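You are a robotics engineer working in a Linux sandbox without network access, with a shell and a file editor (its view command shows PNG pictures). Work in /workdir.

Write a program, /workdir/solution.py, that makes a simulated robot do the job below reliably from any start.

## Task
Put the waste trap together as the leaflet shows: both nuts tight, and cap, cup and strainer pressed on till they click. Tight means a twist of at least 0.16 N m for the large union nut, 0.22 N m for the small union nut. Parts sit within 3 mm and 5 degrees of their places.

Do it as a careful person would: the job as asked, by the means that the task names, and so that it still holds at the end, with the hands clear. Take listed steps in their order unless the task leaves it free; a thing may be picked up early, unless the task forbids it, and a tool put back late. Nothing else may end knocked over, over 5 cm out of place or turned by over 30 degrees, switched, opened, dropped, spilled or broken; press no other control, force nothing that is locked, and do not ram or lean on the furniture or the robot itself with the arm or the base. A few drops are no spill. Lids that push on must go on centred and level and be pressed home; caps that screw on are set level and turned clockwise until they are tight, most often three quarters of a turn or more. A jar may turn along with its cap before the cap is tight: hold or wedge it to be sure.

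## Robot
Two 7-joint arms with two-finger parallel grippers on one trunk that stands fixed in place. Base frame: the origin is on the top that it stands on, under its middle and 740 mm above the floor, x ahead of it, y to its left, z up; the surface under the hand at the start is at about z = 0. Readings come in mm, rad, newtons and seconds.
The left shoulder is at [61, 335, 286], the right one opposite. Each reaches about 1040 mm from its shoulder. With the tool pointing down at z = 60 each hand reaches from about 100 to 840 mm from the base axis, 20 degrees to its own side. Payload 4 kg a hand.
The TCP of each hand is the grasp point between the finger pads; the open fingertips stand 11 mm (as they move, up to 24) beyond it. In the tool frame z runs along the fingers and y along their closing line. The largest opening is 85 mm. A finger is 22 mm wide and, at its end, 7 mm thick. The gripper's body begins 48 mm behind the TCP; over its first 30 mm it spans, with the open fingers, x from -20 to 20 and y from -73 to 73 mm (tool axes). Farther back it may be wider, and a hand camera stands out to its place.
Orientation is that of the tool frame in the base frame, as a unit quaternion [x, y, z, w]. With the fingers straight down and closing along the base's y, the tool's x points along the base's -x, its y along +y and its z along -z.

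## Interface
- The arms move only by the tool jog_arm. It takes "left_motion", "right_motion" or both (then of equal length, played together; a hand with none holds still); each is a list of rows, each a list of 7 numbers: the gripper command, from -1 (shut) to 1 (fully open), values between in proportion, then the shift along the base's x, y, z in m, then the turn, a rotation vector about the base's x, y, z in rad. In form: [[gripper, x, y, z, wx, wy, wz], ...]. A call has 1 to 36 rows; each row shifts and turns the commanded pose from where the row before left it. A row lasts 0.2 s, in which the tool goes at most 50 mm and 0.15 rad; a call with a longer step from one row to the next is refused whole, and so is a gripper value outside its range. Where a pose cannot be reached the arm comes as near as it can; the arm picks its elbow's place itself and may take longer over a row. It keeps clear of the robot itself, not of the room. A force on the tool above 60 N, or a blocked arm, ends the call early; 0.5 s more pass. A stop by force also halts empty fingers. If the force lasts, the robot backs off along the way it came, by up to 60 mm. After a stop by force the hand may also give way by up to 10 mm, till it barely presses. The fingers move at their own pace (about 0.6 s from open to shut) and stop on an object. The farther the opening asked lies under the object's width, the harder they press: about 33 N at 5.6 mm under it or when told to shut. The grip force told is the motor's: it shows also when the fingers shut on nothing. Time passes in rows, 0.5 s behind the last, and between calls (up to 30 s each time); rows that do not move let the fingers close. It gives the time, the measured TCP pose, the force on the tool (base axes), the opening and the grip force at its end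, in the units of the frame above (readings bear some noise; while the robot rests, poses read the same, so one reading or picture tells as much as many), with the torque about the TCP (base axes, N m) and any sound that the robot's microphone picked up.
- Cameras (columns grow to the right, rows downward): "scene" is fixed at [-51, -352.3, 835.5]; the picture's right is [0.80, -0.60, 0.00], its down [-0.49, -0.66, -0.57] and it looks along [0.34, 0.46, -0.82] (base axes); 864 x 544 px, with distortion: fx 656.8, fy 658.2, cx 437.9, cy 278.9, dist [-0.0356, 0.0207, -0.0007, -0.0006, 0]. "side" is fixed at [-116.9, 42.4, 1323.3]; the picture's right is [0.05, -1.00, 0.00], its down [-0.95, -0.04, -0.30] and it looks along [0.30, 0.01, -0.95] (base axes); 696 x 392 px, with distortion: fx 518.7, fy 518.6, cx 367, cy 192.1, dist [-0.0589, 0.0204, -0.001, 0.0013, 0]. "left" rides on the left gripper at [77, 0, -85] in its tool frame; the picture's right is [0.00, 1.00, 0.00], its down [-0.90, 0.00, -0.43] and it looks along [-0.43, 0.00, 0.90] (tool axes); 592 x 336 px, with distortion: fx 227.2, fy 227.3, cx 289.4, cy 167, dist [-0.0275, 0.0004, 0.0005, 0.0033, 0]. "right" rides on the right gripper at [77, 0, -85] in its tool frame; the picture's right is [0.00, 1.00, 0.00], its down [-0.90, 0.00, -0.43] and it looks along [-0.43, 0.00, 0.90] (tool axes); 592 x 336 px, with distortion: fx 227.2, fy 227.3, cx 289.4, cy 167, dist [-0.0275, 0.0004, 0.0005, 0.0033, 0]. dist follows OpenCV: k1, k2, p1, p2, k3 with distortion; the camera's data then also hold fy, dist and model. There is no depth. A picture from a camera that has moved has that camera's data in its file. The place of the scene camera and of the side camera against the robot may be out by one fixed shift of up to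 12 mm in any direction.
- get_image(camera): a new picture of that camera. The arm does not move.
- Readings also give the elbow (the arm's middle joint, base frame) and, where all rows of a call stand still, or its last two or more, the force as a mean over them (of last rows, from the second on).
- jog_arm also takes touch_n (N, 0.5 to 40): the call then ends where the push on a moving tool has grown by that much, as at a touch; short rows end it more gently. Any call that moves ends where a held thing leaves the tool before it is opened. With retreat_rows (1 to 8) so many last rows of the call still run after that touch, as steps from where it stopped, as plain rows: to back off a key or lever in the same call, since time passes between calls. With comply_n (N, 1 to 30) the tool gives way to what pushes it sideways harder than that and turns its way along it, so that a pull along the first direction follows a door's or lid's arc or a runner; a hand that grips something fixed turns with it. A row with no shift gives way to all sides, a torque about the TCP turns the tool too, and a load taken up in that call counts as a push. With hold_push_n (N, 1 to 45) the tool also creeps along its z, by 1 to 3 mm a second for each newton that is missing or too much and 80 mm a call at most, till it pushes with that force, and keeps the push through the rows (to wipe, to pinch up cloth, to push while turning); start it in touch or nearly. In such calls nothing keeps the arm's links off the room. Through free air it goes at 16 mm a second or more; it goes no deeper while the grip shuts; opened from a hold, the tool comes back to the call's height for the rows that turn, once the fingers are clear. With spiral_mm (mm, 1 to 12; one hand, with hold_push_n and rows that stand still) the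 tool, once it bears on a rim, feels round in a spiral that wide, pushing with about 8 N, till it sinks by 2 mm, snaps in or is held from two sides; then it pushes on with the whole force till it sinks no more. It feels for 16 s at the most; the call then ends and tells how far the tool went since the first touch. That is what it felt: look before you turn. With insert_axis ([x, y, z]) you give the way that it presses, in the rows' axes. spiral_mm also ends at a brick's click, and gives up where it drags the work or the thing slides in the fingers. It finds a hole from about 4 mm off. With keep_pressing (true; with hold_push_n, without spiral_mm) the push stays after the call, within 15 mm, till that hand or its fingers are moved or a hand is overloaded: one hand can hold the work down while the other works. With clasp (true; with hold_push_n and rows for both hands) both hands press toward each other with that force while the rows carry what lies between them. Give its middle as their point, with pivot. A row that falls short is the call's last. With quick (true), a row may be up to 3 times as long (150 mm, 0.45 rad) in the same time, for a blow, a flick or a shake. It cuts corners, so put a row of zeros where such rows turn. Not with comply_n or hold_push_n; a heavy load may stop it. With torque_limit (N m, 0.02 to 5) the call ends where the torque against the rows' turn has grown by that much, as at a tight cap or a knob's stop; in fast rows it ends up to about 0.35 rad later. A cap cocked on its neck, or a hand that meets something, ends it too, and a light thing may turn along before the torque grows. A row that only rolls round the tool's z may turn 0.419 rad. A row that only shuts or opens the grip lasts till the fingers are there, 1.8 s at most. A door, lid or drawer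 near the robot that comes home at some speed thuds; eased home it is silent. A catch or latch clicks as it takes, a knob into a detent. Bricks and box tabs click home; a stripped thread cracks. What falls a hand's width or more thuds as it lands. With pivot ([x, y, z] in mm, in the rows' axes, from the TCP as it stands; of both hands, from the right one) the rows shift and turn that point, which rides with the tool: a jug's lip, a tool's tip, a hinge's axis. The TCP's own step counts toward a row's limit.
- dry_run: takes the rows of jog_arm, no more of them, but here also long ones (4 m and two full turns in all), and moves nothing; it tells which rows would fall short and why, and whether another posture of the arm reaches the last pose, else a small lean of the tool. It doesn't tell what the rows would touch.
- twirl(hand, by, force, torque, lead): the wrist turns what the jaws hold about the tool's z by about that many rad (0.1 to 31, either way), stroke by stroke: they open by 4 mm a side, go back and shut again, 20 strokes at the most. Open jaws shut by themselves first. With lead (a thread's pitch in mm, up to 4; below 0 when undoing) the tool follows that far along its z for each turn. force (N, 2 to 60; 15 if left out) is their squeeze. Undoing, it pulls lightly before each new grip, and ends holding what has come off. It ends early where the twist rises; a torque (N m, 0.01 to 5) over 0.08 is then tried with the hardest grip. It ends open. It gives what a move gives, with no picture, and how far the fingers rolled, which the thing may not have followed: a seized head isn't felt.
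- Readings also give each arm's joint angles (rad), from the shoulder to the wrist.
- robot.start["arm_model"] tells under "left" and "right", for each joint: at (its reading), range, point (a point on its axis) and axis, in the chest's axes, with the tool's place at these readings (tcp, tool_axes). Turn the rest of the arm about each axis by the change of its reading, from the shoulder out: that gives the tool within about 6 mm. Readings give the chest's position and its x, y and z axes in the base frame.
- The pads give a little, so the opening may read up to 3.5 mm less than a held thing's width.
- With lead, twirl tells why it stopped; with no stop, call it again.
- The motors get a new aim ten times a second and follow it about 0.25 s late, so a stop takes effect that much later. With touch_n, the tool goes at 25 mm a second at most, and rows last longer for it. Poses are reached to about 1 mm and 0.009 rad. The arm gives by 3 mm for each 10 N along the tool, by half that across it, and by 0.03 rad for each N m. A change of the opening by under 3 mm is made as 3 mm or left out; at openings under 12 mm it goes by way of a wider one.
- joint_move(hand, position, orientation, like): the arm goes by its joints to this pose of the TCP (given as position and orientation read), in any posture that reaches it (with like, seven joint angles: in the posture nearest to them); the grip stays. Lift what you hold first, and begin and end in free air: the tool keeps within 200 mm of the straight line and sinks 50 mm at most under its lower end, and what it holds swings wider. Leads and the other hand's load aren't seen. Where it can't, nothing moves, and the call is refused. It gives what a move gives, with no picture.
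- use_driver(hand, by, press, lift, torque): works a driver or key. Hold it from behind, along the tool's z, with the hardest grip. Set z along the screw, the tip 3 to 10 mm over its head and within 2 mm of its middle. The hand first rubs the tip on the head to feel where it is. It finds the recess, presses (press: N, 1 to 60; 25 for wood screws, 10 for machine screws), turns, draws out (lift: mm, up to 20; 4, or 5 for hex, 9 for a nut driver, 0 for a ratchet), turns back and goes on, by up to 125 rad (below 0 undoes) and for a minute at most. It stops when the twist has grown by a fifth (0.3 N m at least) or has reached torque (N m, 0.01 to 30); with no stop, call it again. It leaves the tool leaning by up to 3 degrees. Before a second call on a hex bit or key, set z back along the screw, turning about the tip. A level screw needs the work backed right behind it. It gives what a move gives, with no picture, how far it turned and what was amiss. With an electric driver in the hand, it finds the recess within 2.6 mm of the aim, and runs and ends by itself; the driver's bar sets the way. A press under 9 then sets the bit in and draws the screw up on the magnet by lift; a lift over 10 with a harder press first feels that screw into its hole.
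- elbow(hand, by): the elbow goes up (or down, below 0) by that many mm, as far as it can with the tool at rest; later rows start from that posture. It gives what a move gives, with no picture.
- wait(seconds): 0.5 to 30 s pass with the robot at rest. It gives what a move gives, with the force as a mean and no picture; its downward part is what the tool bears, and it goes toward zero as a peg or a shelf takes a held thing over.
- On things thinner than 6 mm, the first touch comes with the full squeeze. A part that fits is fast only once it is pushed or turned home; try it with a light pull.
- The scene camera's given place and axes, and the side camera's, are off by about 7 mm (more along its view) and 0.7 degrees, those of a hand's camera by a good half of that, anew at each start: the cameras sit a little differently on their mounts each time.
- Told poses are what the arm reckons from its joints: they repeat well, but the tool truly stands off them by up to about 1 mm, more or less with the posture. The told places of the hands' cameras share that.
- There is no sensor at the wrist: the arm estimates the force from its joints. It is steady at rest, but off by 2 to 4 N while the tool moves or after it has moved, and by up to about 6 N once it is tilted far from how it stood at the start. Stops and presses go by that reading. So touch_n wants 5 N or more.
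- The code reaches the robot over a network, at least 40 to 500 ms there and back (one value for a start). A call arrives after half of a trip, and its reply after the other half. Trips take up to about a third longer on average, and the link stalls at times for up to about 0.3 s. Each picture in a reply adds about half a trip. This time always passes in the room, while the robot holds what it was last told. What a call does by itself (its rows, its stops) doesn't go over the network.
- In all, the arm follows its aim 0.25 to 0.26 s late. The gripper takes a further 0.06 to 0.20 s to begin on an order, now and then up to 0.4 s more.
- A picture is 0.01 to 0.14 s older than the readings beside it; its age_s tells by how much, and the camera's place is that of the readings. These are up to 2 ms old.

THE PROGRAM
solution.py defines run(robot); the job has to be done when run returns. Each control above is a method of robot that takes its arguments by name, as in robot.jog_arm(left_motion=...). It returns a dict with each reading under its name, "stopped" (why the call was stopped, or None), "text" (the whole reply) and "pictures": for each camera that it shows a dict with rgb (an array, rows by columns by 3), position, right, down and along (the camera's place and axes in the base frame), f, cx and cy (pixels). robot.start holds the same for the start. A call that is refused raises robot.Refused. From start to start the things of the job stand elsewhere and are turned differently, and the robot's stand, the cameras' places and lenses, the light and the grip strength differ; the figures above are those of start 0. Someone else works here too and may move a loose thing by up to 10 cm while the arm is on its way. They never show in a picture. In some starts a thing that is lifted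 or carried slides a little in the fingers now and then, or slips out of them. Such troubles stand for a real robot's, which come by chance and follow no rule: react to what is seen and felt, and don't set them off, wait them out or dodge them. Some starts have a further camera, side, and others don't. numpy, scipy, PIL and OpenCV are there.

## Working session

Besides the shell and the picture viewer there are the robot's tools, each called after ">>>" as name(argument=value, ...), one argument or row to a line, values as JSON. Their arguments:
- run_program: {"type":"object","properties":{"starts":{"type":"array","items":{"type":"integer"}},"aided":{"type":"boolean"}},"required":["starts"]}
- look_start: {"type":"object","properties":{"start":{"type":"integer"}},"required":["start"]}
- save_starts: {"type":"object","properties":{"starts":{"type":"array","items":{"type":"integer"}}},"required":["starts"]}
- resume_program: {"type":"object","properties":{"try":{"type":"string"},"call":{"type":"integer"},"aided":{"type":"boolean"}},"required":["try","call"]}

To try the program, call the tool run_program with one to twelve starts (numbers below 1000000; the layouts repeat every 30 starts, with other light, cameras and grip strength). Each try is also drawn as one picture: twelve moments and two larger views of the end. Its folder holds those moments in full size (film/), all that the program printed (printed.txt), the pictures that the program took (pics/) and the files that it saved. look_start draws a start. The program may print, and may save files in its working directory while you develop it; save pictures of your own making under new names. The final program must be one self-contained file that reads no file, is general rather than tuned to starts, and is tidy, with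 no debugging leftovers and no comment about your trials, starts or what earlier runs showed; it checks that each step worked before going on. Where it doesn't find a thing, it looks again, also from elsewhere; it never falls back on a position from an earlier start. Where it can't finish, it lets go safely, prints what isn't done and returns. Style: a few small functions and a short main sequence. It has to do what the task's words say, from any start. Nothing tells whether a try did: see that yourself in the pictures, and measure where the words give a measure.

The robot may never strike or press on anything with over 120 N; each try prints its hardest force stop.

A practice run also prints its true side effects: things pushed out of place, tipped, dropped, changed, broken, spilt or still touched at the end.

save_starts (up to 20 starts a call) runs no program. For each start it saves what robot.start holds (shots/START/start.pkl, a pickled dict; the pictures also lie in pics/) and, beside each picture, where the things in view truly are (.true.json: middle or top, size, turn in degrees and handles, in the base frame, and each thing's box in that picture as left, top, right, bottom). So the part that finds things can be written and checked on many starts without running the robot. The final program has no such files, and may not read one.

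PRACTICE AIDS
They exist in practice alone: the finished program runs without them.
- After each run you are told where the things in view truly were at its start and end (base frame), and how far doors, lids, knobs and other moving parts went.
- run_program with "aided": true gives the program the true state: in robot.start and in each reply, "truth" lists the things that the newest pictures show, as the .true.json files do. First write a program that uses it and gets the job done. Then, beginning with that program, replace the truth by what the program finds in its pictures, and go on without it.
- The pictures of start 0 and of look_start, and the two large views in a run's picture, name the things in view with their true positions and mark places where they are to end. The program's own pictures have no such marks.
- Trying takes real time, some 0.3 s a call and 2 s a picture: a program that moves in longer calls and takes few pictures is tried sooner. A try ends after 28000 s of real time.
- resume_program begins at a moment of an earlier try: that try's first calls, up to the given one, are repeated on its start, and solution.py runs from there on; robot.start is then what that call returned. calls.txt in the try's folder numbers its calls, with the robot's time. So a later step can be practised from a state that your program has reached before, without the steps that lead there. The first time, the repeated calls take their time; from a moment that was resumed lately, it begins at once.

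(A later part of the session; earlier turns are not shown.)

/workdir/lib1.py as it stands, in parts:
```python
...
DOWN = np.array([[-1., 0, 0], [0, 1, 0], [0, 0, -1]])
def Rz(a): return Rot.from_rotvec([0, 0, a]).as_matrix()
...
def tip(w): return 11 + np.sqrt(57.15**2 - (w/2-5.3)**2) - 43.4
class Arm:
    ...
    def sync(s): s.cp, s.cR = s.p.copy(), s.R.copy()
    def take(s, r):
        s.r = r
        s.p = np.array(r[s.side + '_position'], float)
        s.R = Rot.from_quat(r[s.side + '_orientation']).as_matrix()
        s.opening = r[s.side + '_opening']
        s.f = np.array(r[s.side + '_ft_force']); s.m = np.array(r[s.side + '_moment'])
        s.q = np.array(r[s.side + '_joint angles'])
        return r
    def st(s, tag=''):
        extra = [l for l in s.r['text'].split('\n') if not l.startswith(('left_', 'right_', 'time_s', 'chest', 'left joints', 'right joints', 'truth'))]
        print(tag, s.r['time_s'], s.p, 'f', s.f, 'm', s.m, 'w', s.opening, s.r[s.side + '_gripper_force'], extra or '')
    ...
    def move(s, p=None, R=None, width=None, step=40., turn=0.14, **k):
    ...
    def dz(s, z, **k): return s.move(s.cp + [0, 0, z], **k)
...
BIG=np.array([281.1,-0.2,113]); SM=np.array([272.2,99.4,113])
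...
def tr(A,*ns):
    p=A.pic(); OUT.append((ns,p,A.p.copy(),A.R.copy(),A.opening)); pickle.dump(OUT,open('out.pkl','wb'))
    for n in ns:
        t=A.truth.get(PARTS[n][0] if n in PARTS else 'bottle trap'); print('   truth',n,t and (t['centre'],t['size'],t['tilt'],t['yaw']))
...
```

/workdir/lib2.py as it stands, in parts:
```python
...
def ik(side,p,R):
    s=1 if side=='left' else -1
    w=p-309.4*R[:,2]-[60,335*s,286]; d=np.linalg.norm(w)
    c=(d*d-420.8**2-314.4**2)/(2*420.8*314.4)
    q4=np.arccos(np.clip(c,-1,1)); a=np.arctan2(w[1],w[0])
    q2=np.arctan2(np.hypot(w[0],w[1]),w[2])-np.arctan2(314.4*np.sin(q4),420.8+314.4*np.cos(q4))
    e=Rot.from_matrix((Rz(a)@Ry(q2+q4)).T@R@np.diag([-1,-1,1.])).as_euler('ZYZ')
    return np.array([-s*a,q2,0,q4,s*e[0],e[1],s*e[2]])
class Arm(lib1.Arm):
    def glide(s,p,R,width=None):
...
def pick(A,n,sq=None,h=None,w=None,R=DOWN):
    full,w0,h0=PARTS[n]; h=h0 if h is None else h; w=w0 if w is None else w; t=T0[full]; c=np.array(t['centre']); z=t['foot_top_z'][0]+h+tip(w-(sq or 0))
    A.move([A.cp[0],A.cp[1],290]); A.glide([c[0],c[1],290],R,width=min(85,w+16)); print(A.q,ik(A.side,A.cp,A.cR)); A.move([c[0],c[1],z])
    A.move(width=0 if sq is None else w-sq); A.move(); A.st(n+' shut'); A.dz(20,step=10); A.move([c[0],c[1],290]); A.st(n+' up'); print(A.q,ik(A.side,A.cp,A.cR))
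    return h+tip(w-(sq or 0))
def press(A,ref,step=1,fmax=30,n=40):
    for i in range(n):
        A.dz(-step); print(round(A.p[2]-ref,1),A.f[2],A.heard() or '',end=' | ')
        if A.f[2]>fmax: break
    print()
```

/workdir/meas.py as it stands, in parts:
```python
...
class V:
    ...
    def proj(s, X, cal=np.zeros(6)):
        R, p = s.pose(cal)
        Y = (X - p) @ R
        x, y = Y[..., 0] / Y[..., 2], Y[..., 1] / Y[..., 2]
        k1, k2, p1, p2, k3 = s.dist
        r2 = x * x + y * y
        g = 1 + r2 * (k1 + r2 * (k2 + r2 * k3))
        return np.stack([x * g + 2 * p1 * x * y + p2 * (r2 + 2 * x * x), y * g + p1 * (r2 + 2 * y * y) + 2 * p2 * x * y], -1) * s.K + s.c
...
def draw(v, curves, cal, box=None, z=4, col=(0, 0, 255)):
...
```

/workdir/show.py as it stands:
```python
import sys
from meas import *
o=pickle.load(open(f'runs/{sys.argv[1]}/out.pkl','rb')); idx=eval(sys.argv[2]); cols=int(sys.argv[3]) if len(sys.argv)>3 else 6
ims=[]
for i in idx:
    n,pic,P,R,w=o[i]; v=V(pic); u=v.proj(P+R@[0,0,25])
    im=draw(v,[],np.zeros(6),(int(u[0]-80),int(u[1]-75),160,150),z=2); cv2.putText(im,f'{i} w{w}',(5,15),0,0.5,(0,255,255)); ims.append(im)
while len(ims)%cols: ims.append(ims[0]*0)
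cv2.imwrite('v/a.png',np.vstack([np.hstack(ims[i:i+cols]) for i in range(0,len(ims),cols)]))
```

```bash
cd /workdir; cat >> lib2.py <<'EOF'
def fix(A,p):
    for i in range(3):
        e=np.array(p)-A.p
        if np.linalg.norm(e)<0.5: break
        A.move(A.cp+e)
    A.st('fixed')
EOF
cat > solution.py <<'EOF'
import sys, os
sys.path.insert(0,'/workdir')
from lib2 import *
SM=np.array([272.7,99.1,113]); BIG=np.array([281.7,0,113])
def run(robot):
    B=Arm(robot,'right'); B.dz(100); B.glide([430,-380,380],DOWN)
    A=Arm(robot,'left'); n='cup'; S=BIG; top=173; R=Rz(0.7)@DOWN
    d=pick(A,n,None,h=31,R=R); A.glide(S+[0,0,d+130],R); A.move([S[0],S[1],top+d+4]); fix(A,[S[0],S[1],top+d+4]); tr(A,n,'pipe')
    press(A,d+top,1.2,30,50)
    tr(A,n,'trap'); A.move(width=75); A.dz(50); tr(A,n,'pipe')
    A.dz(60); A.glide([450,400,380],R)
    B.glide([255,315,300],DOWN,width=30); B.glide([255,315,60],DOWN)
EOF
python3 - <<'EOF'
import sys; sys.path.insert(0,'/workdir')
from meas import *
o=pickle.load(open('/workdir/runs/019_start30/out.pkl','rb'))
ims=[]
for n,pic,P,R,w in o[3:]:
    v=V(pic); u=v.proj(np.array([256,315,19.]))
    ims.append(draw(v,[],np.zeros(6),(int(u[0]-70),int(u[1]-60),140,120),z=3))
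cv2.imwrite('/workdir/v/a.png',np.vstack([np.hstack(ims[:3]),np.hstack(ims[3:6])]))
EOF
```

```text
(no output)
```

>>> resume_program(
  try="018_start30",
  call=252,
  aided=true,
)

```text
start 30: the program ran to its end; ended at 483 s after 55 calls; force stops 0; side effects: none; picture: runs/020_start30/film.png
truly, at the start (base frame, mm): bottle trap middle [276.0, 46.0, 61.0], turned 95.0 degrees; tail pipe middle [408.0, 142.0, 51.0], turned 115.0 degrees; hose tail middle [438.0, 7.0, 39.0], turned -130.0 degrees; large sealing ring middle [290.0, 240.0, 13.0], turned -90.0 degrees; small sealing ring middle [402.0, -148.0, 13.0], turned -175.0 degrees; sink gasket middle [255.0, 315.0, 19.0], turned -90.0 degrees; large union nut middle [215.0, 240.0, 22.0], turned -90.0 degrees; small union nut middle [167.0, -90.0, 22.0], turned -18.0 degrees; blanking cap middle [251.0, -172.0, 17.0], turned 20.0 degrees; waste cup middle [401.0, 358.0, 32.0], turned 136.0 degrees; sink strainer middle [318.0, -174.0, 27.0], turned -174.0 degrees; waste trap leaflet middle [565.0, 80.0, 133.0], turned -90.0 degrees; green work board middle [295.0, 80.0, 12.0], turned -90.0 degrees
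truly, at the end (base frame, mm): bottle trap middle [277.0, 45.0, 61.0], turned 95.0 degrees; tail pipe middle [282.0, 0.0, 131.0], turned 115.0 degrees; hose tail middle [274.0, 99.0, 127.0], turned -131.0 degrees; sink gasket middle [256.0, 314.0, 19.0], turned -90.0 degrees; large union nut middle [282.0, 0.0, 113.0], turned -89.0 degrees; small union nut middle [273.0, 100.0, 112.0], turned -26.0 degrees; blanking cap middle [273.0, 100.0, 160.0], turned 20.0 degrees; waste cup middle [282.0, 0.0, 179.0], turned 136.0 degrees; sink strainer middle [319.0, -174.0, 27.0], turned -174.0 degrees; green work board middle [296.0, 80.0, 12.0], turned -90.0 degrees; waste trap leaflet middle [565.0, 80.0, 133.0], turned -90.0 degrees
[-0.94  0.23 -1.04  1.78  0.21  1.25  2.29] [-0.07  0.11  0.    1.8   0.    1.23  2.51]
cup shut 421.1 [400.7 357.7  58.7] f [-0.5  0.3  0.6] m [-0.01  0.06  0.  ] w 57.6 41.6 
cup up 424.1 [401.1 357.6 289.7] f [-1.   0.1  0.3] m [0.01 0.01 0.01] w 57.6 41.5 
[-0.94  0.23 -1.03  1.78  0.21  1.25  2.3 ] [-0.07  0.11  0.    1.8   0.    1.23  2.51]
fixed 429.0 [281.8   0.3 227.9] f [-0.5  2.4  0.6] m [-0.25  0.02 -0.13] w 57.6 42.1 
   truth cup ([282.0, 1.0, 201.0], [58.0, 58.0, 48.0], 0, 136.0)
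   truth pipe ([282.0, 0.0, 131.0], [32.0, 32.0, 85.0], 0, 115.0)
2.8 0.7  | 1.6 0.8  | 0.6 1.4  | -0.5 0.8  | -1.9 0.6  | -2.8 0.7  | -4.0 0.5  | -5.3 1.1  | -6.3 1.2  | -7.5 1.2  | -8.6 0.9  | -9.8 1.6  | -11.5 1.4  | -12.6 1.4  | -13.9 1.5  | -15.0 1.4  | -16.1 0.8  | -16.6 2.7  | -16.6 6.7  | -16.8 8.5  | -16.8 10.5  | -16.9 13.0  | -16.9 15.2  | -16.9 17.6  | -17.0 19.9  | -17.6 21.4 snap | -17.6 24.3  | -17.7 26.6  | -17.8 28.3  | -18.7 29.5  | -20.5 29.0  | -20.5 30.4  | 
   truth cup ([282.0, 0.0, 179.0], [58.0, 58.0, 48.0], 0, 136.0)
   truth trap ([277.0, 45.0, 61.0], [200.0, 122.0, 105.0], 0, 95.0)
   truth cup ([282.0, 0.0, 179.0], [58.0, 58.0, 48.0], 0, 136.0)
   truth pipe ([282.0, 0.0, 131.0], [32.0, 32.0, 85.0], 0, 115.0)
GLIDE 480.1 [260.5 299.8 298.4] f [-0.4 -0.8 -0.6] m [ 0.2  -0.18 -0.03] w 29.6 0.2 ['right hand out of reach, approached as far as the arm can: row 11 (row 11: joint 4 at its end (1 is at the shoulder); short by 3.0 mm and 0.017 rad)']
```

View /workdir/v/a.png

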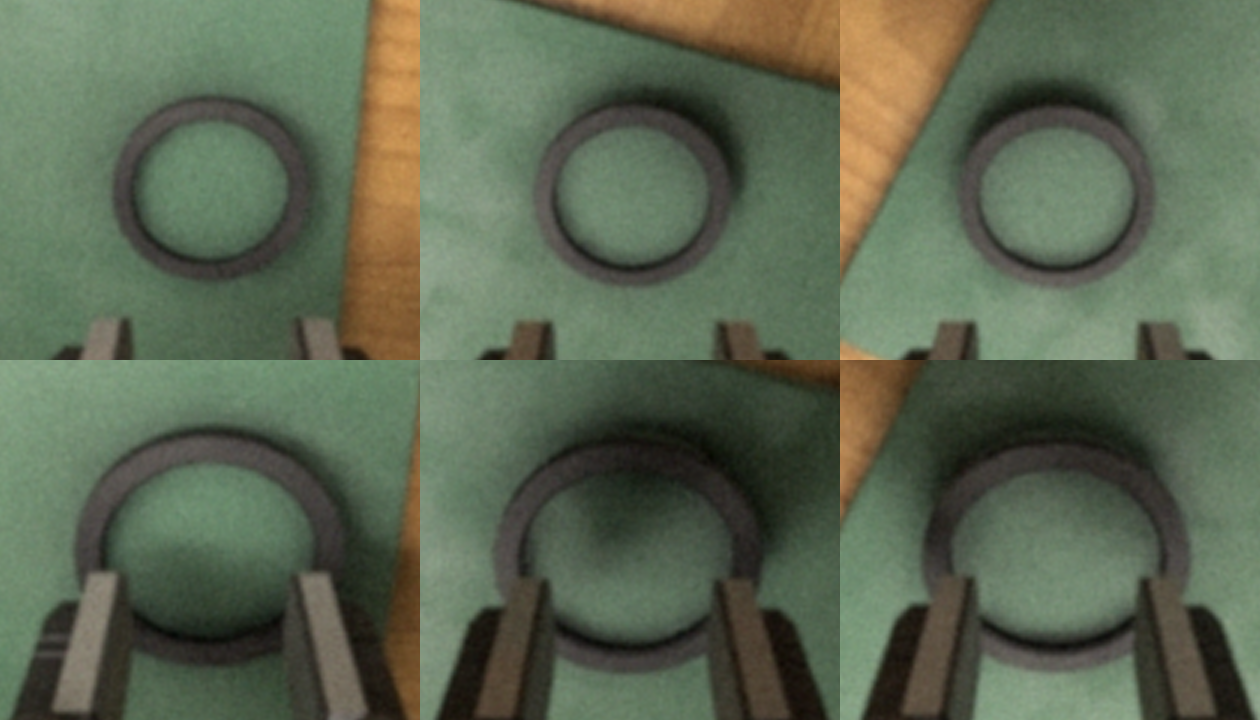

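```bash
cd /workdir; tail -1 runs/020_start30/calls.txt; cat > solution.py <<'EOF'
import sys, os
sys.path.insert(0,'/workdir')
from lib2 import *
SM=np.array([272.7,99.1,113]); BIG=np.array([281.7,0,113])
def run(robot):
    A=Arm(robot,'right'); G=np.array([255.7,314.3,16]); off=np.array([0,-24.3,0])
    A.move(G+off+[0,0,45],width=24); fix(A,G+off+[0,0,45]); A.dz(-25,touch_n=6); A.st('touch'); print(A.p[2]-tip(24)); A.sync(); A.dz(1.0); A.move(width=0); A.move(); A.st('shut'); tr(A,'gasket')
    A.dz(20,step=10); tr(A,'gasket'); A.move([A.cp[0],A.cp[1]-30,270]); A.glide(BIG+off+[0,0,150],DOWN); fix(A,BIG+off+[0,0,122]); tr(A,'gasket','cup')
    press(A,203+tip(8),1,6,15); tr(A,'gasket'); A.move(width=20); tr(A,'gasket'); A.dz(30); tr(A,'gasket')
    A.move(BIG+[0,0,130],width=75); tr(A,'gasket')
EOF
```

```text
307 483.2 s jog_arm
```

>>> resume_program(
  try="020_start30",
  call=307,
  aided=true,
)

```text
start 30: the program ran to its end; ended at 521 s after 36 calls; force stops 0; side effects: none; picture: runs/021_start30/film.png
truly, at the start (base frame, mm): bottle trap middle [276.0, 46.0, 61.0], turned 95.0 degrees; tail pipe middle [408.0, 142.0, 51.0], turned 115.0 degrees; hose tail middle [438.0, 7.0, 39.0], turned -130.0 degrees; large sealing ring middle [290.0, 240.0, 13.0], turned -90.0 degrees; small sealing ring middle [402.0, -148.0, 13.0], turned -175.0 degrees; sink gasket middle [255.0, 315.0, 19.0], turned -90.0 degrees; large union nut middle [215.0, 240.0, 22.0], turned -90.0 degrees; small union nut middle [167.0, -90.0, 22.0], turned -18.0 degrees; blanking cap middle [251.0, -172.0, 17.0], turned 20.0 degrees; waste cup middle [401.0, 358.0, 32.0], turned 136.0 degrees; sink strainer middle [318.0, -174.0, 27.0], turned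 -174.0 degrees; waste trap leaflet middle [565.0, 80.0, 133.0], turned -90.0 degrees; green work board middle [295.0, 80.0, 12.0], turned -90.0 degrees
truly, at the end (base frame, mm): bottle trap middle [277.0, 45.0, 61.0], turned 95.0 degrees; tail pipe middle [282.0, 0.0, 131.0], turned 115.0 degrees; hose tail middle [274.0, 99.0, 127.0], turned -131.0 degrees; sink gasket middle [282.0, -1.0, 203.0], turned -91.0 degrees; large union nut middle [282.0, 0.0, 113.0], turned -89.0 degrees; small union nut middle [273.0, 100.0, 112.0], turned -26.0 degrees; blanking cap middle [273.0, 100.0, 160.0], turned 20.0 degrees; waste cup middle [282.0, 0.0, 179.0], turned 136.0 degrees; sink strainer middle [319.0, -174.0, 27.0], turned -174.0 degrees; green work board middle [296.0, 80.0, 12.0], turned -90.0 degrees; waste trap leaflet middle [565.0, 80.0, 133.0], turned -90.0 degrees
fixed 488.5 [255.7 289.6  61.3] f [-0.3 -0.5 -0.6] m [ 0.22  0.1  -0.02] w 24.0 0.0 
touch 490.3 [255.5 290.4  39.6] f [-0.5 -1.   3.4] m [ 0.24  0.1  -0.01] w 23.6 0.0 
15.244097223284342
shut 493.9 [255.4 291.2  39.9] f [0.4 1.  1.4] m [0.24 0.05 0.06] w 8.8 41.2 
   truth gasket ([256.0, 316.0, 20.0], [58.0, 58.0, 5.0], 3, -91.0)
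   truth gasket ([256.0, 314.0, 37.0], [58.0, 58.0, 5.0], 3, -91.0)
fixed 503.2 [282.1 -24.6 235.3] f [-0.5  1.2 -1. ] m [-0.2  -0.17  0.07] w 8.8 42.0 
   truth gasket ([282.0, 0.0, 215.0], [58.0, 58.0, 5.0], 2, -91.0)
   truth cup ([282.0, 0.0, 179.0], [58.0, 58.0, 48.0], 0, 136.0)
6.2 -0.6  | 5.2 -0.1  | 4.1 0.3  | 3.1 0.5  | 1.8 0.5  | 0.9 0.2  | -0.2 -1.1  | -0.6 0.2  | -0.6 1.6  | -0.7 3.7  | -0.7 5.8  | -0.9 8.1  | 
   truth gasket ([282.0, 0.0, 207.0], [58.0, 58.0, 5.0], 2, -91.0)
   truth gasket ([282.0, -1.0, 203.0], [58.0, 58.0, 5.0], 0, -91.0)
   truth gasket ([282.0, -1.0, 203.0], [58.0, 58.0, 5.0], 0, -91.0)
   truth gasket ([282.0, -1.0, 203.0], [58.0, 58.0, 5.0], 0, -91.0)
```

```bash
cd /workdir; python3 show.py 021_start30 "range(7)" 4
```

```text
(no output)
```

View /workdir/v/a.png

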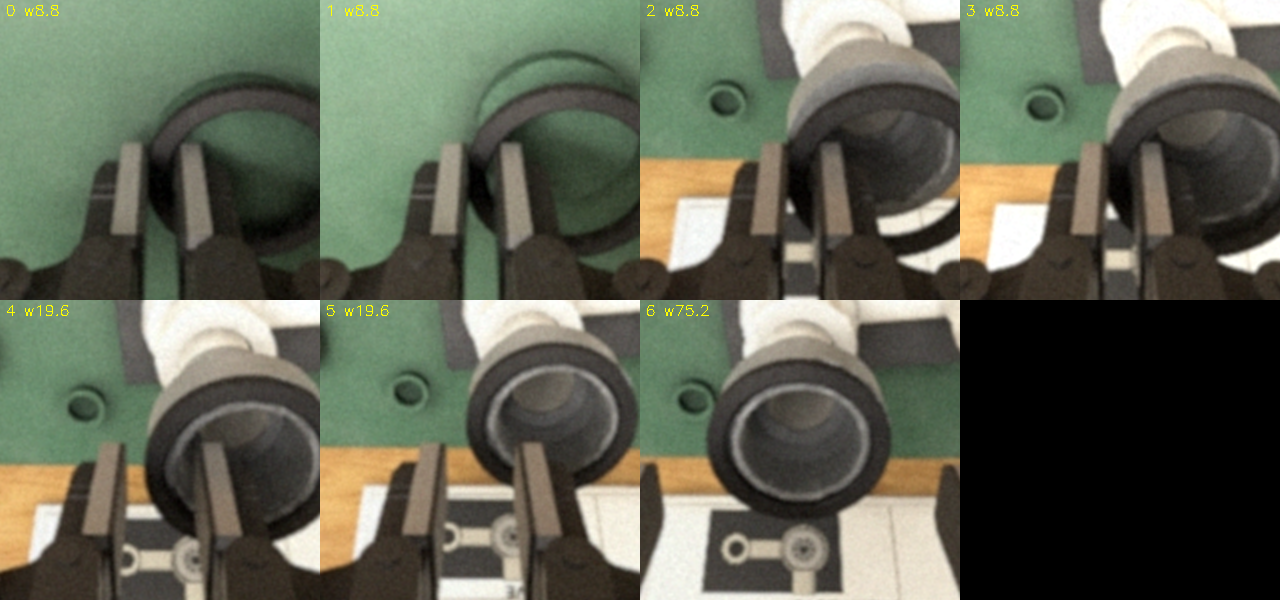

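```bash
cd /workdir; tail -1 runs/021_start30/calls.txt; cat > solution.py <<'EOF'
import sys, os
sys.path.insert(0,'/workdir')
from lib2 import *
SM=np.array([272.7,99.1,113]); BIG=np.array([281.9,0,113])
def run(robot):
    A=Arm(robot,'right'); n='strainer'; S=BIG; top=203
    d=pick(A,n,None,h=20); A.glide(S+[0,0,d+130],DOWN); A.move([S[0],S[1],top+d+4]); fix(A,[S[0],S[1],top+d+4]); tr(A,n,'cup')
    press(A,d+top,1.2,33,50)
    tr(A,n,'trap','gasket'); A.move(width=45); A.dz(50); tr(A,n,'cup')
    A.dz(60); A.glide([430,-300,380],DOWN)
EOF
```

```text
343 520.5 s get_image
```

>>> resume_program(
  try="021_start30",
  call=343,
  aided=true,
)

```text
start 30: the program ran to its end; ended at 577 s after 50 calls; force stops 0; side effects: none; picture: runs/022_start30/film.png
truly, at the start (base frame, mm): bottle trap middle [276.0, 46.0, 61.0], turned 95.0 degrees; tail pipe middle [408.0, 142.0, 51.0], turned 115.0 degrees; hose tail middle [438.0, 7.0, 39.0], turned -130.0 degrees; large sealing ring middle [290.0, 240.0, 13.0], turned -90.0 degrees; small sealing ring middle [402.0, -148.0, 13.0], turned -175.0 degrees; sink gasket middle [255.0, 315.0, 19.0], turned -90.0 degrees; large union nut middle [215.0, 240.0, 22.0], turned -90.0 degrees; small union nut middle [167.0, -90.0, 22.0], turned -18.0 degrees; blanking cap middle [251.0, -172.0, 17.0], turned 20.0 degrees; waste cup middle [401.0, 358.0, 32.0], turned 136.0 degrees; sink strainer middle [318.0, -174.0, 27.0], turned -174.0 degrees; waste trap leaflet middle [565.0, 80.0, 133.0], turned -90.0 degrees; green work board middle [295.0, 80.0, 12.0], turned -90.0 degrees
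truly, at the end (base frame, mm): bottle trap middle [277.0, 45.0, 61.0], turned 95.0 degrees; tail pipe middle [282.0, 0.0, 131.0], turned 115.0 degrees; hose tail middle [274.0, 100.0, 127.0], turned -131.0 degrees; sink gasket middle [282.0, 0.0, 203.0], turned -91.0 degrees; large union nut middle [282.0, 0.0, 113.0], turned -89.0 degrees; small union nut middle [274.0, 100.0, 112.0], turned -26.0 degrees; blanking cap middle [274.0, 100.0, 160.0], turned 20.0 degrees; waste cup middle [282.0, 0.0, 179.0], turned 136.0 degrees; sink strainer middle [282.0, 0.0, 209.0], turned -173.0 degrees; waste trap leaflet middle [565.0, 80.0, 133.0], turned -90.0 degrees
[ 0.49  0.02 -0.05  1.9  -0.    1.22  2.6 ] [ 0.56  0.02  0.    1.9  -0.    1.22  2.58]
strainer shut 528.5 [ 318.9 -173.4   53.3] f [ 1.1  0.4 -1.9] m [ 0.02  0.03 -0.03] w 14.8 41.7 
strainer up 531.6 [ 317.9 -174.   290.6] f [-0.2 -0.7 -1. ] m [ 0.09 -0.07 -0.04] w 14.8 41.6 
[ 0.47  0.01 -0.07  1.9  -0.    1.22  2.61] [ 0.56  0.02  0.    1.9  -0.    1.22  2.58]
fixed 536.6 [282.  -0. 252.] f [ 1.  -0.7 -1.3] m [ 0.17 -0.05  0.04] w 14.8 41.6 
   truth strainer ([282.0, 0.0, 226.0], [60.0, 60.0, 38.0], 0, -174.0)
   truth cup ([282.0, 0.0, 179.0], [58.0, 58.0, 48.0], 0, 136.0)
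2.6 -1.8  | 1.1 -2.0  | 0.1 -1.7  | -1.1 -1.8  | -2.2 -1.6  | -3.5 -1.9  | -4.8 -1.2  | -5.9 -1.4  | -7.2 -1.7  | -8.2 -1.8  | -9.5 -2.0  | -10.7 -1.4  | -11.8 -1.6  | -11.9 0.6  | -11.9 3.6  | -12.0 5.5  | -12.0 7.6  | -12.2 9.5  | -12.3 11.5  | -12.3 15.7  | -12.4 17.5  | -12.5 19.2  | -12.9 19.9 snap | -12.9 21.7  | -13.0 25.6  | -13.9 26.4  | -14.6 26.3  | -16.3 26.4  | -16.7 26.5  | -17.1 28.8  | -17.4 30.8  | -17.7 32.7  | -18.0 34.5  | 
   truth strainer ([282.0, 1.0, 208.0], [60.0, 60.0, 38.0], 0, -173.0)
   truth trap ([277.0, 45.0, 61.0], [200.0, 122.0, 105.0], 0, 95.0)
   truth gasket ([282.0, 0.0, 203.0], [58.0, 58.0, 5.0], 0, -91.0)
   truth strainer ([282.0, 0.0, 209.0], [60.0, 60.0, 38.0], 0, -173.0)
   truth cup ([282.0, 0.0, 179.0], [58.0, 58.0, 48.0], 0, 136.0)
```

View /workdir/runs/022_start30/film.png

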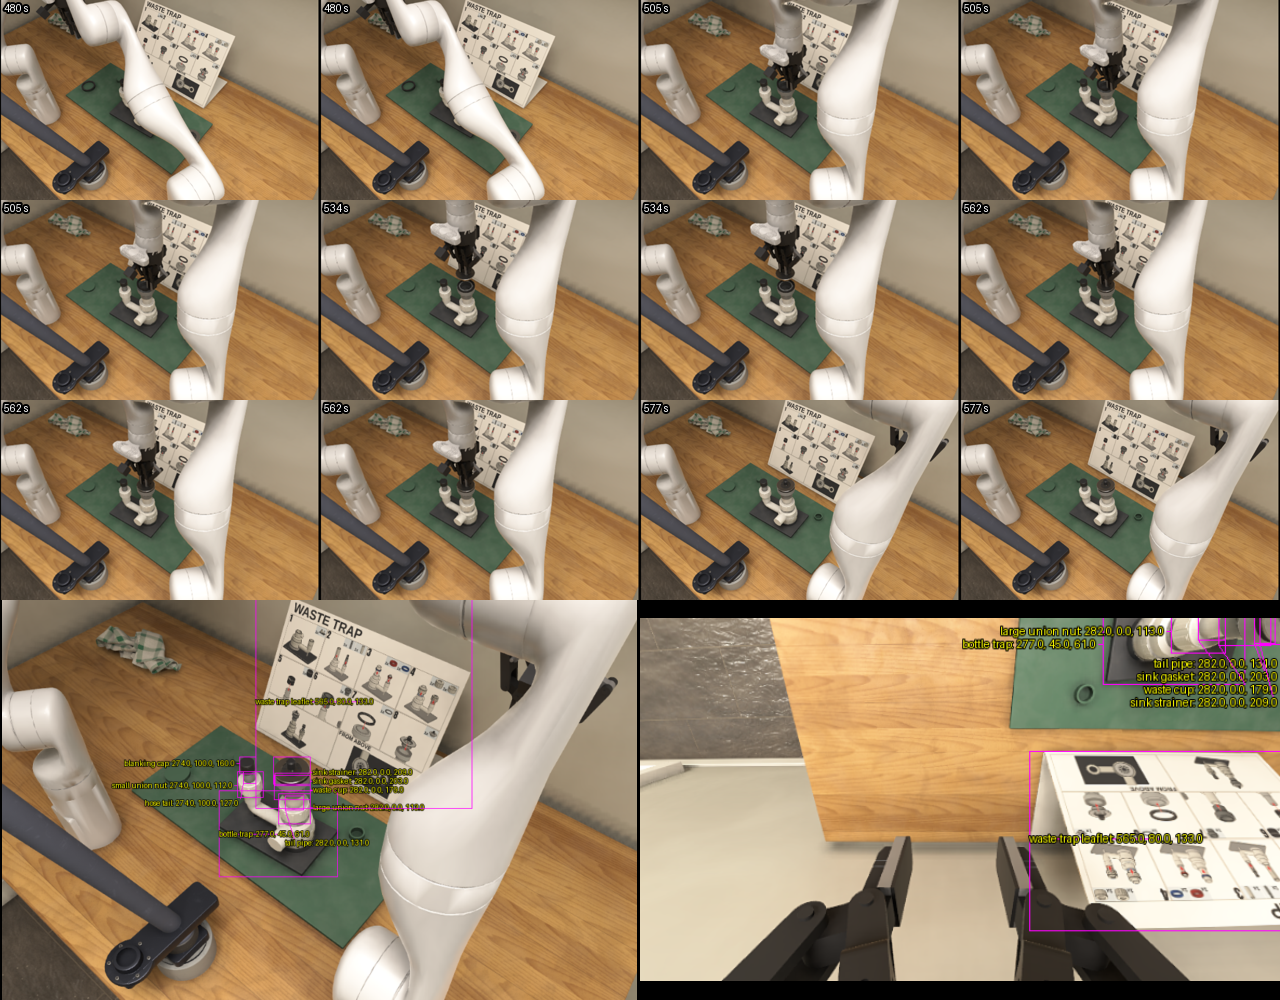

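```bash
cd /workdir; python3 - <<'EOF'
import json,numpy as np
T=json.load(open('truth0.json'))
print(type(T), list(T)[:3] if isinstance(T,dict) else len(T))
t0=T['0'] if isinstance(T,dict) else T[0]
print(json.dumps(t0)[:900])
short={'bottle trap':'trap','tail pipe':'pipe','hose tail':'hose','large sealing ring':'blue','small sealing ring':'red','sink gasket':'gask','large union nut':'lnut','small union nut':'snut','blanking cap':'cap','waste cup':'cup','sink strainer':'str'}
for s in range(30):
    t=T[str(s)] if isinstance(T,dict) else T[s]
    if isinstance(t,list): t={x['name']:x for x in t}
    print(s,' '.join(f"{v}({t[k]['centre'][0]:.0f},{t[k]['centre'][1]:.0f},{t[k]['centre'][2]:.0f}"+(f" T{t[k]['tilt']}" if t[k]['tilt']>2 else '')+(f" Y{t[k]['yaw']:.0f}" if v=='trap' else '')+')' if k in t else v+'?' for k,v in short.items()))
EOF
```

```text
<class 'dict'> ['0', '1', '2']
{"bottle trap": {"name": "bottle trap", "centre": [276.0, 46.0, 61.0], "size": [200.0, 122.0, 105.0], "yaw": 95.0, "tilt": 0, "foot_top_z": [8.0, 113.0], "box": [363, -13, 520, 63]}, "tail pipe": {"name": "tail pipe", "centre": [408.0, 142.0, 51.0], "size": [32.0, 32.0, 85.0], "yaw": 115.0, "tilt": 0, "foot_top_z": [8.0, 93.0], "box": [446, 88, 498, 114]}, "hose tail": {"name": "hose tail", "centre": [438.0, 7.0, 39.0], "size": [21.0, 21.0, 78.0], "yaw": -130.0, "tilt": 0, "foot_top_z": [0.0, 78.0], "box": [377, 106, 404, 125]}, "large sealing ring": {"name": "large sealing ring", "centre": [290.0, 240.0, 13.0], "size": [41.0, 41.0, 9.0], "yaw": -90.0, "tilt": 0, "foot_top_z": [8.0, 17.0], "box": [515, 14, 545, 43]}, "small sealing ring": {"name": "small sealing ring", "centre": [402.0, -148.0, 13.0], "size": [30.0, 30.0, 9.0], "yaw": -175.0, "tilt": 0, "foot_top_z": [8.0, 17.0], "box": 
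0 trap(276,46,61 Y95) pipe(408,142,51) hose(438,7,39) blue(290,240,13) red(402,-148,13) gask(255,315,19) lnut(215,240,22) snut(167,-90,22) cap(251,-172,17) cup(401,358,32) str(318,-174,27)
1 trap(257,34,61 Y-84) pipe(398,129,51) hose(428,-139,47) blue(313,218,13) red(295,-229,10 T26) gask(275,291,19) lnut(238,215,22) snut(210,-152,22) cap(331,-118,17) cup(361,328,32) str(472,-221,23 T15)
2 trap(330,60,61 Y-15) pipe(461,204,51) hose(490,142,39) blue(478,291,12 T23) red(242,-151,13) gask(305,265,19) lnut(353,-123,22) snut(240,-85,22) cap(333,-197,17) cup(405,265,32) str(473,-242,25 T24)
3 trap(224,108,59 Y-176) pipe(399,145,51) hose(463,-56,34 T46) blue(251,-75,13) red(350,-141,13) gask(255,315,19) lnut(215,240,22) snut(159,-120,20 T21) cap(236,-136,17) cup(404,320,32) str(393,-219,19)
4 trap(223,-69,61 Y-69) pipe(363,16,51) hose(422,-11,47) blue(304,93,13) red(337,-338,13) gask(255,165,19) lnut(156,124,20 T14) snut(185,-227,22) cap(273,-294,17) cup(389,185,32) str(405,-328,27)
5 trap(258,74,61 Y-76) pipe(399,-54,51) hose(372,154,47) blue(434,302,10 T17) red(284,-112,13) gask(255,315,19) lnut(242,237,22) snut(226,-127,22) cap(234,-216,9) cup(361,327,32) str(362,-215,23 T16)
6 trap(364,100,61 Y-178) pipe(412,210,51) hose(459,10,47) blue(370,-55,13) red(266,-68,13) gask(301,283,19) lnut(262,207,22) snut(207,-158,19 T16) cap(314,-13,17) cup(429,303,32) str(400,-195,27)
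7 trap(346,30,61 Y-90) pipe(448,-30,51) hose(465,60,47) blue(483,317,9 T13) red(375,-124,13) gask(305,265,19) lnut(211,206,21 T18) snut(483,-219,20 T20) cap(207,-100,14 T28) cup(382,294,32) str(286,-168,27)
8 trap(300,75,61 Y173) pipe(466,250,51) hose(454,-22,47) blue(373,243,13) red(339,-52,13) gask(303,321,19) lnut(265,245,22) snut(367,-114,22) cap(240,-128,17) cup(394,410,26 T73) str(412,-202,24 T21)
9 trap(271,101,61 Y2) pipe(424,251,51) hose(419,112,47) blue(294,216,13) red(265,-46,13) gask(255,315,19) lnut(180,276,22) snut(324,-68,22) cap(365,-165,17) cup(365,392,26 T72) str(295,-219,23 T14)
10 trap(331,-13,61 Y-12) pipe(513,6,42 T40) hose(466,-164,47) blue(263,125,13) red(221,-142,13) gask(305,265,19) lnut(342,157,22) snut(332,-263,18 T15) cap(325,-183,17) cup(457,275,32) str(485,-252,23 T14)
11 trap(369,38,61 Y-78) pipe(507,239,40 T47) hose(507,-145,31 T52) blue(340,190,13) red(245,-100,13) gask(305,265,19) lnut(265,190,22) snut(202,-166,18 T15) cap(335,-173,17) cup(389,279,32) str(316,-264,23 T18)
12 trap(250,8,61 Y-12) pipe(404,83,51) hose(401,-128,47) blue(290,140,13) red(237,-189,13) gask(255,215,19) lnut(215,140,22) snut(155,-174,19 T18) cap(328,-171,17) cup(405,210,32) str(384,-273,27)
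13 trap(286,114,61 Y-15) pipe(505,170,39 T49) hose(389,-61,47) blue(373,333,13) red(290,-131,13) gask(300,319,19) lnut(261,244,22) snut(308,-219,14) cap(244,-57,17) cup(496,366,26 T73) str(432,-158,27)
14 trap(322,-1,61 Y176) pipe(465,-9,51) hose(469,49,47) blue(313,135,13) red(365,-185,13) gask(305,265,19) lnut(221,228,22) snut(282,-174,22) cap(345,-263,9) cup(384,285,32) str(425,-267,23 T15)
15 trap(249,-25,61 Y50) pipe(401,109,51) hose(405,-206,47) blue(265,134,13) red(290,-180,13) gask(255,215,19) lnut(161,184,21 T18) snut(326,-238,22) cap(216,-230,17) cup(421,203,32) str(386,-319,23 T14)
16 trap(389,-24,61 Y2) pipe(415,190,51) hose(491,-146,39) blue(262,174,13) red(463,-223,13) gask(305,265,19) lnut(349,109,22) snut(265,-130,22) cap(285,-188,17) cup(471,271,32) str(395,-262,24 T19)
17 trap(341,-67,61 Y-89) pipe(457,113,51) hose(433,-257,47) blue(343,100,13) red(420,-370,5) gask(298,168,19) lnut(201,128,20 T16) snut(294,-212,22) cap(287,-367,13 T90) cup(408,206,32) str(357,-298,27)
18 trap(346,130,61 Y-90) pipe(452,237,51) hose(466,-67,47) blue(378,366,13) red(321,-159,9 T21) gask(305,365,19) lnut(241,22,22) snut(235,-63,22) cap(324,-112,17) cup(469,376,32) str(429,-139,27)
19 trap(349,-44,61 Y-89) pipe(401,160,51) hose(474,-29,47) blue(340,116,13) red(338,-223,13) gask(304,190,19) lnut(265,115,22) snut(223,-186,22) cap(480,-303,17) cup(447,235,32) str(327,-299,27)
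20 trap(344,30,61 Y-88) pipe(511,155,41 T43) hose(470,54,47) blue(357,173,13) red(210,-98,10 T25) gask(297,264,19) lnut(259,188,22) snut(301,-141,22) cap(253,-6,17) cup(430,258,32) str(304,-261,25 T24)
21 trap(361,48,61 Y86) pipe(393,-106,51) hose(467,9,47) blue(295,193,13) red(380,-269,5) gask(301,268,19) lnut(203,227,20 T15) snut(257,-107,22) cap(245,-181,17) cup(420,302,32) str(390,-200,27)
22 trap(340,45,61 Y-89) pipe(443,83,51) hose(417,-147,47) blue(358,184,13) red(246,-79,13) gask(293,279,19) lnut(255,203,22) snut(233,-159,22) cap(472,-236,13 T25) cup(396,304,32) str(381,-244,24 T21)
23 trap(296,80,61 Y-90) pipe(457,204,40 T47) hose(441,-82,39) blue(335,338,13) red(388,-141,13) gask(255,315,19) lnut(215,240,22) snut(187,-71,22) cap(287,-189,17) cup(414,311,32) str(370,-218,23 T15)
24 trap(222,91,61 Y-146) pipe(415,209,51) hose(439,158,39) blue(290,240,13) red(377,-176,13) gask(255,315,19) lnut(215,240,22) snut(436,-180,19 T17) cap(281,-218,9) cup(382,358,32) str(224,-133,27)
25 trap(312,-10,61 Y-74) pipe(465,195,51) hose(429,-3,47) blue(332,143,13) red(312,-233,13) gask(297,218,19) lnut(257,143,22) snut(231,-188,22) cap(282,-313,9) cup(393,298,26 T73) str(398,-252,27)
26 trap(194,81,61 Y-136) pipe(370,268,51) hose(409,11,47) blue(290,240,13) red(398,-219,5) gask(255,315,19) lnut(215,240,22) snut(233,-151,22) cap(435,-169,13 T24) cup(382,339,32) str(355,-155,27)
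27 trap(361,-11,61 Y-170) pipe(405,242,51) hose(466,-133,47) blue(335,124,13) red(267,95,13) gask(296,264,19) lnut(251,163,22) snut(299,-226,22) cap(197,-117,13 T90) cup(474,320,28 T13) str(382,-214,27)
28 trap(382,109,61 Y3) pipe(463,220,51) hose(430,6,47) blue(285,-30,13) red(404,-159,13) gask(305,315,19) lnut(223,270,22) snut(366,-47,22) cap(352,-217,9) cup(399,390,26 T72) str(484,-143,25 T26)
29 trap(346,30,61 Y-90) pipe(507,-82,40 T47) hose(456,41,47) blue(340,190,13) red(250,-50,13) gask(305,265,19) lnut(265,190,22) snut(233,-176,22) cap(252,96,17) cup(423,327,28 T15) str(380,-234,27)
```

```bash
cd /workdir; cat > solution.py <<'EOF'
import sys, os
sys.path.insert(0,'/workdir')
from lib2 import *
def run(robot):
    t0=time.time(); out=[]
    arms={s:Arm(robot,s) for s in ('left','right')}
    def shot(A,tag):
        p=A.pic(); out.append(dict(tag=tag,side=A.side,pic=p,P=A.p.copy(),R=A.R.copy(),w=A.opening,truth=A.truth))
    def park(A):
        s=1 if A.side=='left' else -1
        p=np.array([330,s*520,330.]); R=Rz(s*1.57)@DOWN
        A.move([A.cp[0],A.cp[1],330]); q=ik(A.side,p,R)
        if abs(A.q[2])>1.5 or abs(A.q[0]-ik(A.side,A.p,A.R)[0])>1.5:
            A.take(robot.joint_move(hand=A.side,position=list(p),orientation=list(Rot.from_matrix(R).as_quat()),like=list(q))); A.sync()
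        else: A.glide(p,R)
        print(A.side,'park',A.q,q,A.r['time_s'])
    park(arms['right'])
    for side,s in (('left',1),('right',-1)):
        A=arms[side]
        for x,y,yaw in ((250,40,0),(290,280,40),(330,20,90),(450,60,150),(450,290,200),(350,360,260),(340,120,280)):
            A.glide([x,s*y+(20 if s>0 else 20),210],Rz(s*np.radians(yaw))@DOWN); shot(A,'survey')
        t=[o['truth']['bottle trap'] for o in out if 'bottle trap' in o['truth']][0]
        a=np.radians(t['yaw']); d=np.array([np.cos(a),np.sin(a),0]); c=np.array([*t['centre'][:2],150.])
        for k,yaw in enumerate((290,200,110,20)):
            p=c+d*(-47 if k%2==0 else 53); phi=np.arctan2(p[1]-335*s,p[0]-60)
            A.glide(p,Rz(phi+s*np.radians(yaw+25))@DOWN); shot(A,'cal')
        print(A.q,ik(side,A.cp,A.cR),A.r['time_s'])
        if s>0: park(A)
    pickle.dump(out,open('out.pkl','wb')); print('real',time.time()-t0)
EOF
```

```text
(no output)
```

>>> run_program(
  starts=[11,8,17,12],
  aided=true,
)

```text
start 11: the program ran to its end; ended at 91 s after 48 calls; force stops 0; side effects: none; picture: runs/023_start11/film.png
truly, at the start (base frame, mm): bottle trap middle [369.0, 38.0, 61.0], turned -78.0 degrees; tail pipe middle [507.0, 239.0, 40.0], turned -115.0 degrees; hose tail middle [507.0, -145.0, 31.0], turned -132.0 degrees; large sealing ring middle [340.0, 190.0, 13.0], turned -90.0 degrees; small sealing ring middle [245.0, -100.0, 13.0], turned 4.0 degrees; sink gasket middle [305.0, 265.0, 19.0], turned -90.0 degrees; large union nut middle [265.0, 190.0, 22.0], turned -90.0 degrees; small union nut middle [202.0, -166.0, 18.0], turned 79.0 degrees; blanking cap middle [335.0, -173.0, 17.0], turned 140.0 degrees; waste cup middle [389.0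, 279.0, 32.0], turned 77.0 degrees; sink strainer middle [316.0, -264.0, 23.0], turned 102.0 degrees; green work board middle [345.0, 30.0, 12.0], turned -90.0 degrees; waste trap leaflet middle [615.0, 30.0, 133.0], turned -90.0 degrees
truly, at the end (base frame, mm): bottle trap middle [369.0, 38.0, 61.0], turned -78.0 degrees; tail pipe middle [507.0, 239.0, 40.0], turned -115.0 degrees; hose tail middle [507.0, -145.0, 31.0], turned -132.0 degrees; large sealing ring middle [340.0, 190.0, 13.0], turned -90.0 degrees; small sealing ring middle [245.0, -100.0, 13.0], turned 4.0 degrees; sink gasket middle [305.0, 265.0, 19.0], turned -90.0 degrees; large union nut middle [265.0, 190.0, 22.0], turned -90.0 degrees; small union nut middle [202.0, -166.0, 18.0], turned 79.0 degrees; blanking cap middle [335.0, -173.0, 17.0], turned 140.0 degrees; waste cup middle [389.0, 279.0, 32.0], turned 77.0 degrees; sink strainer middle [316.0, -264.0, 23.0], turned 102.0 degrees; green work board middle [345.0, 30.0, 12.0], turned -90.0 degrees; waste trap leaflet middle [615.0, 30.0, 133.0], turned -90.0 degrees; tea towel middle [549.0, 704.0, 19.0], its own corners [[548.0, 824.0, 1.0], [502.0, 732.0, 1.0], [586.0, 577.0, 1.0], [499.0, 652.0, 21.0]], 20% lying open
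right park [-0.69  0.05 -0.08  1.73  0.01  1.36  2.18] [-0.6   0.05  0.    1.74 -0.    1.36  2.17] 6.0
[ 0.37  0.66 -0.72  1.65  0.49  1.02  1.94] [0.83 0.55 0.   1.65 0.   0.94 2.36] 43.9
left park [-0.74  0.06 -0.13  1.73  0.01  1.36  2.18] [-0.6   0.05  0.    1.74  0.    1.36  2.17] 51.0
[ 0.19  0.7  -0.94  1.72  0.64  1.06  1.79] [ 0.79  0.51  0.    1.72 -0.    0.91  2.36] 90.6
real 162.6822862625122

start 8: the program ran to its end; ended at 74 s after 48 calls; force stops 0; side effects: none; picture: runs/023_start8/film.png
truly, at the start (base frame, mm): bottle trap middle [300.0, 75.0, 61.0], turned 173.0 degrees; tail pipe middle [466.0, 250.0, 51.0], turned 131.0 degrees; hose tail middle [454.0, -22.0, 47.0], turned 45.0 degrees; large sealing ring middle [373.0, 243.0, 13.0], turned -89.0 degrees; small sealing ring middle [339.0, -52.0, 13.0], turned -146.0 degrees; sink gasket middle [303.0, 321.0, 19.0], turned -89.0 degrees; large union nut middle [265.0, 245.0, 22.0], turned -89.0 degrees; small union nut middle [367.0, -114.0, 22.0], turned 102.0 degrees; blanking cap middle [240.0, -128.0, 17.0], turned 37.0 degrees; waste cup middle [394.0, 410.0, 26.0], turned -57.0 degrees; sink strainer middle [412.0, -202.0, 24.0], turned 57.0 degrees; waste trap leaflet middle [611.0, 60.0, 133.0], turned -89.0 degrees; green work board middle [349.0, 87.0, 12.0], turned -89.0 degrees
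truly, at the end (base frame, mm): bottle trap middle [300.0, 75.0, 61.0], turned 173.0 degrees; tail pipe middle [466.0, 250.0, 51.0], turned 131.0 degrees; hose tail middle [454.0, -22.0, 47.0], turned 45.0 degrees; large sealing ring middle [373.0, 243.0, 13.0], turned -89.0 degrees; small sealing ring middle [339.0, -52.0, 13.0], turned -146.0 degrees; sink gasket middle [303.0, 321.0, 19.0], turned -89.0 degrees; large union nut middle [265.0, 245.0, 22.0], turned -89.0 degrees; small union nut middle [367.0, -114.0, 22.0], turned 102.0 degrees; blanking cap middle [240.0, -128.0, 17.0], turned 37.0 degrees; waste cup middle [394.0, 410.0, 26.0], turned -57.0 degrees; sink strainer middle [412.0, -202.0, 24.0], turned 57.0 degrees; green work board middle [349.0, 87.0, 12.0], turned -89.0 degrees; waste trap leaflet middle [611.0, 60.0, 133.0], turned -89.0 degrees; tea towel middle [550.0, 754.0, 19.0], its own corners [[548.0, 874.0, 1.0], [502.0, 782.0, 1.0], [587.0, 627.0, 1.0], [499.0, 702.0, 21.0]], 20% lying open
right park [-1.07  0.07 -0.48  1.72  0.03  1.36  2.15] [-0.6   0.05  0.    1.74 -0.    1.36  2.17] 4.0
[ 0.13  0.44 -1.04  2.14  0.52  0.83  1.8 ] [ 0.93  0.25  0.    2.16 -0.    0.73  2.36] 34.1
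left park [-0.92  0.07 -0.32  1.72  0.02  1.37  2.16] [-0.6   0.05  0.    1.74  0.    1.36  2.17] 39.8
[ 0.44  0.88 -1.25  1.71  0.89  1.24  1.59] [1.15 0.52 0.   1.71 0.   0.91 2.36] 73.2
real 137.21796774864197

start 17: the program ran to its end; ended at 85 s after 48 calls; force stops 0; side effects: none; picture: runs/023_start17/film.png
truly, at the start (base frame, mm): bottle trap middle [341.0, -67.0, 61.0], turned -89.0 degrees; tail pipe middle [457.0, 113.0, 51.0], turned 177.0 degrees; hose tail middle [433.0, -257.0, 47.0], turned 53.0 degrees; large sealing ring middle [343.0, 100.0, 13.0], turned -113.0 degrees; small sealing ring middle [420.0, -370.0, 5.0], turned -81.0 degrees; sink gasket middle [298.0, 168.0, 19.0], turned -89.0 degrees; large union nut middle [201.0, 128.0, 20.0], turned 48.0 degrees; small union nut middle [294.0, -212.0, 22.0], turned -18.0 degrees; blanking cap middle [287.0, -367.0, 13.0], turned 9.0 degrees; waste cup middle [408.0, 206.0, 32.0], turned 23.0 degrees; sink strainer middle [357.0, -298.0, 27.0], turned -169.0 degrees; waste trap leaflet middle [615.0, -75.0, 133.0], turned -91.0 degrees; green work board middle [340.0, -67.0, 12.0], turned -89.0 degrees
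truly, at the end (base frame, mm): bottle trap middle [341.0, -67.0, 61.0], turned -89.0 degrees; tail pipe middle [457.0, 113.0, 51.0], turned 177.0 degrees; hose tail middle [433.0, -257.0, 47.0], turned 53.0 degrees; large sealing ring middle [343.0, 100.0, 13.0], turned -113.0 degrees; small sealing ring middle [420.0, -370.0, 5.0], turned -81.0 degrees; sink gasket middle [298.0, 168.0, 19.0], turned -89.0 degrees; large union nut middle [201.0, 128.0, 20.0], turned 48.0 degrees; small union nut middle [294.0, -212.0, 22.0], turned -18.0 degrees; blanking cap middle [287.0, -367.0, 13.0], turned 9.0 degrees; waste cup middle [408.0, 206.0, 32.0], turned 23.0 degrees; sink strainer middle [357.0, -298.0, 27.0], turned -169.0 degrees; green work board middle [340.0, -67.0, 12.0], turned -89.0 degrees; waste trap leaflet middle [615.0, -75.0, 133.0], turned -91.0 degrees; tea towel middle [550.0, 604.0, 19.0], its own corners [[548.0, 724.0, 1.0], [502.0, 632.0, 1.0], [587.0, 477.0, 1.0], [499.0, 552.0, 21.0]], 20% lying open
right park [-0.36  0.04  0.27  1.74 -0.01  1.35  2.2 ] [-0.6   0.05  0.    1.74 -0.    1.36  2.17] 8.3
[ 0.59  0.79 -0.77  1.42  0.57  1.16  1.93] [1.02 0.67 0.   1.42 0.   1.05 2.36] 40.6
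left park [-0.74  0.06 -0.12  1.73  0.01  1.36  2.19] [-0.6   0.05  0.    1.74  0.    1.36  2.17] 48.6
[ 0.04  0.45 -0.8   2.02  0.43  0.84  1.93] [0.65 0.33 0.   2.04 0.   0.77 2.36] 84.6
real 155.6409957408905

start 12: the program ran to its end; ended at 74 s after 48 calls; force stops 0; side effects: none; picture: runs/023_start12/film.png
truly, at the start (base frame, mm): bottle trap middle [250.0, 8.0, 61.0], turned -12.0 degrees; tail pipe middle [404.0, 83.0, 51.0], turned 34.0 degrees; hose tail middle [401.0, -128.0, 47.0], turned 108.0 degrees; large sealing ring middle [290.0, 140.0, 13.0], turned -90.0 degrees; small sealing ring middle [237.0, -189.0, 13.0], turned -36.0 degrees; sink gasket middle [255.0, 215.0, 19.0], turned -90.0 degrees; large union nut middle [215.0, 140.0, 22.0], turned -90.0 degrees; small union nut middle [155.0, -174.0, 19.0], turned -55.0 degrees; blanking cap middle [328.0, -171.0, 17.0], turned 24.0 degrees; waste cup middle [405.0, 210.0, 32.0], turned -3.0 degrees; sink strainer middle [384.0, -273.0, 27.0], turned 148.0 degrees; waste trap leaflet middle [564.0, -69.0, 133.0], turned -91.0 degrees; green work board middle [295.0, -20.0, 12.0], turned -90.0 degrees
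truly, at the end (base frame, mm): bottle trap middle [250.0, 8.0, 61.0], turned -12.0 degrees; tail pipe middle [404.0, 83.0, 51.0], turned 34.0 degrees; hose tail middle [401.0, -128.0, 47.0], turned 108.0 degrees; large sealing ring middle [290.0, 140.0, 13.0], turned -90.0 degrees; small sealing ring middle [237.0, -189.0, 13.0], turned -36.0 degrees; sink gasket middle [255.0, 215.0, 19.0], turned -90.0 degrees; large union nut middle [215.0, 140.0, 22.0], turned -90.0 degrees; small union nut middle [155.0, -174.0, 19.0], turned -55.0 degrees; blanking cap middle [328.0, -171.0, 17.0], turned 24.0 degrees; waste cup middle [405.0, 210.0, 32.0], turned -3.0 degrees; sink strainer middle [384.0, -273.0, 27.0], turned 148.0 degrees; green work board middle [295.0, -20.0, 12.0], turned -90.0 degrees; waste trap leaflet middle [564.0, -69.0, 133.0], turned -91.0 degrees; tea towel middle [499.0, 654.0, 19.0], its own corners [[498.0, 774.0, 1.0], [452.0, 682.0, 1.0], [536.0, 527.0, 1.0], [449.0, 602.0, 21.0]], 20% lying open
right park [-0.57  0.05  0.05  1.73 -0.01  1.36  2.2 ] [-0.6   0.05  0.    1.74 -0.    1.36  2.17] 8.7
[ 0.43  0.55 -0.73  1.85  0.45  0.92  1.94] [0.95 0.44 0.   1.85 0.   0.85 2.36] 35.9
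left park [-0.66  0.06 -0.04  1.73  0.    1.35  2.19] [-0.6   0.05  0.    1.74  0.    1.36  2.17] 42.1
[ 0.27  0.64 -0.99  1.86  0.63  0.99  1.76] [0.94 0.43 0.   1.87 0.   0.84 2.36] 73.8
real 136.04119229316711
```

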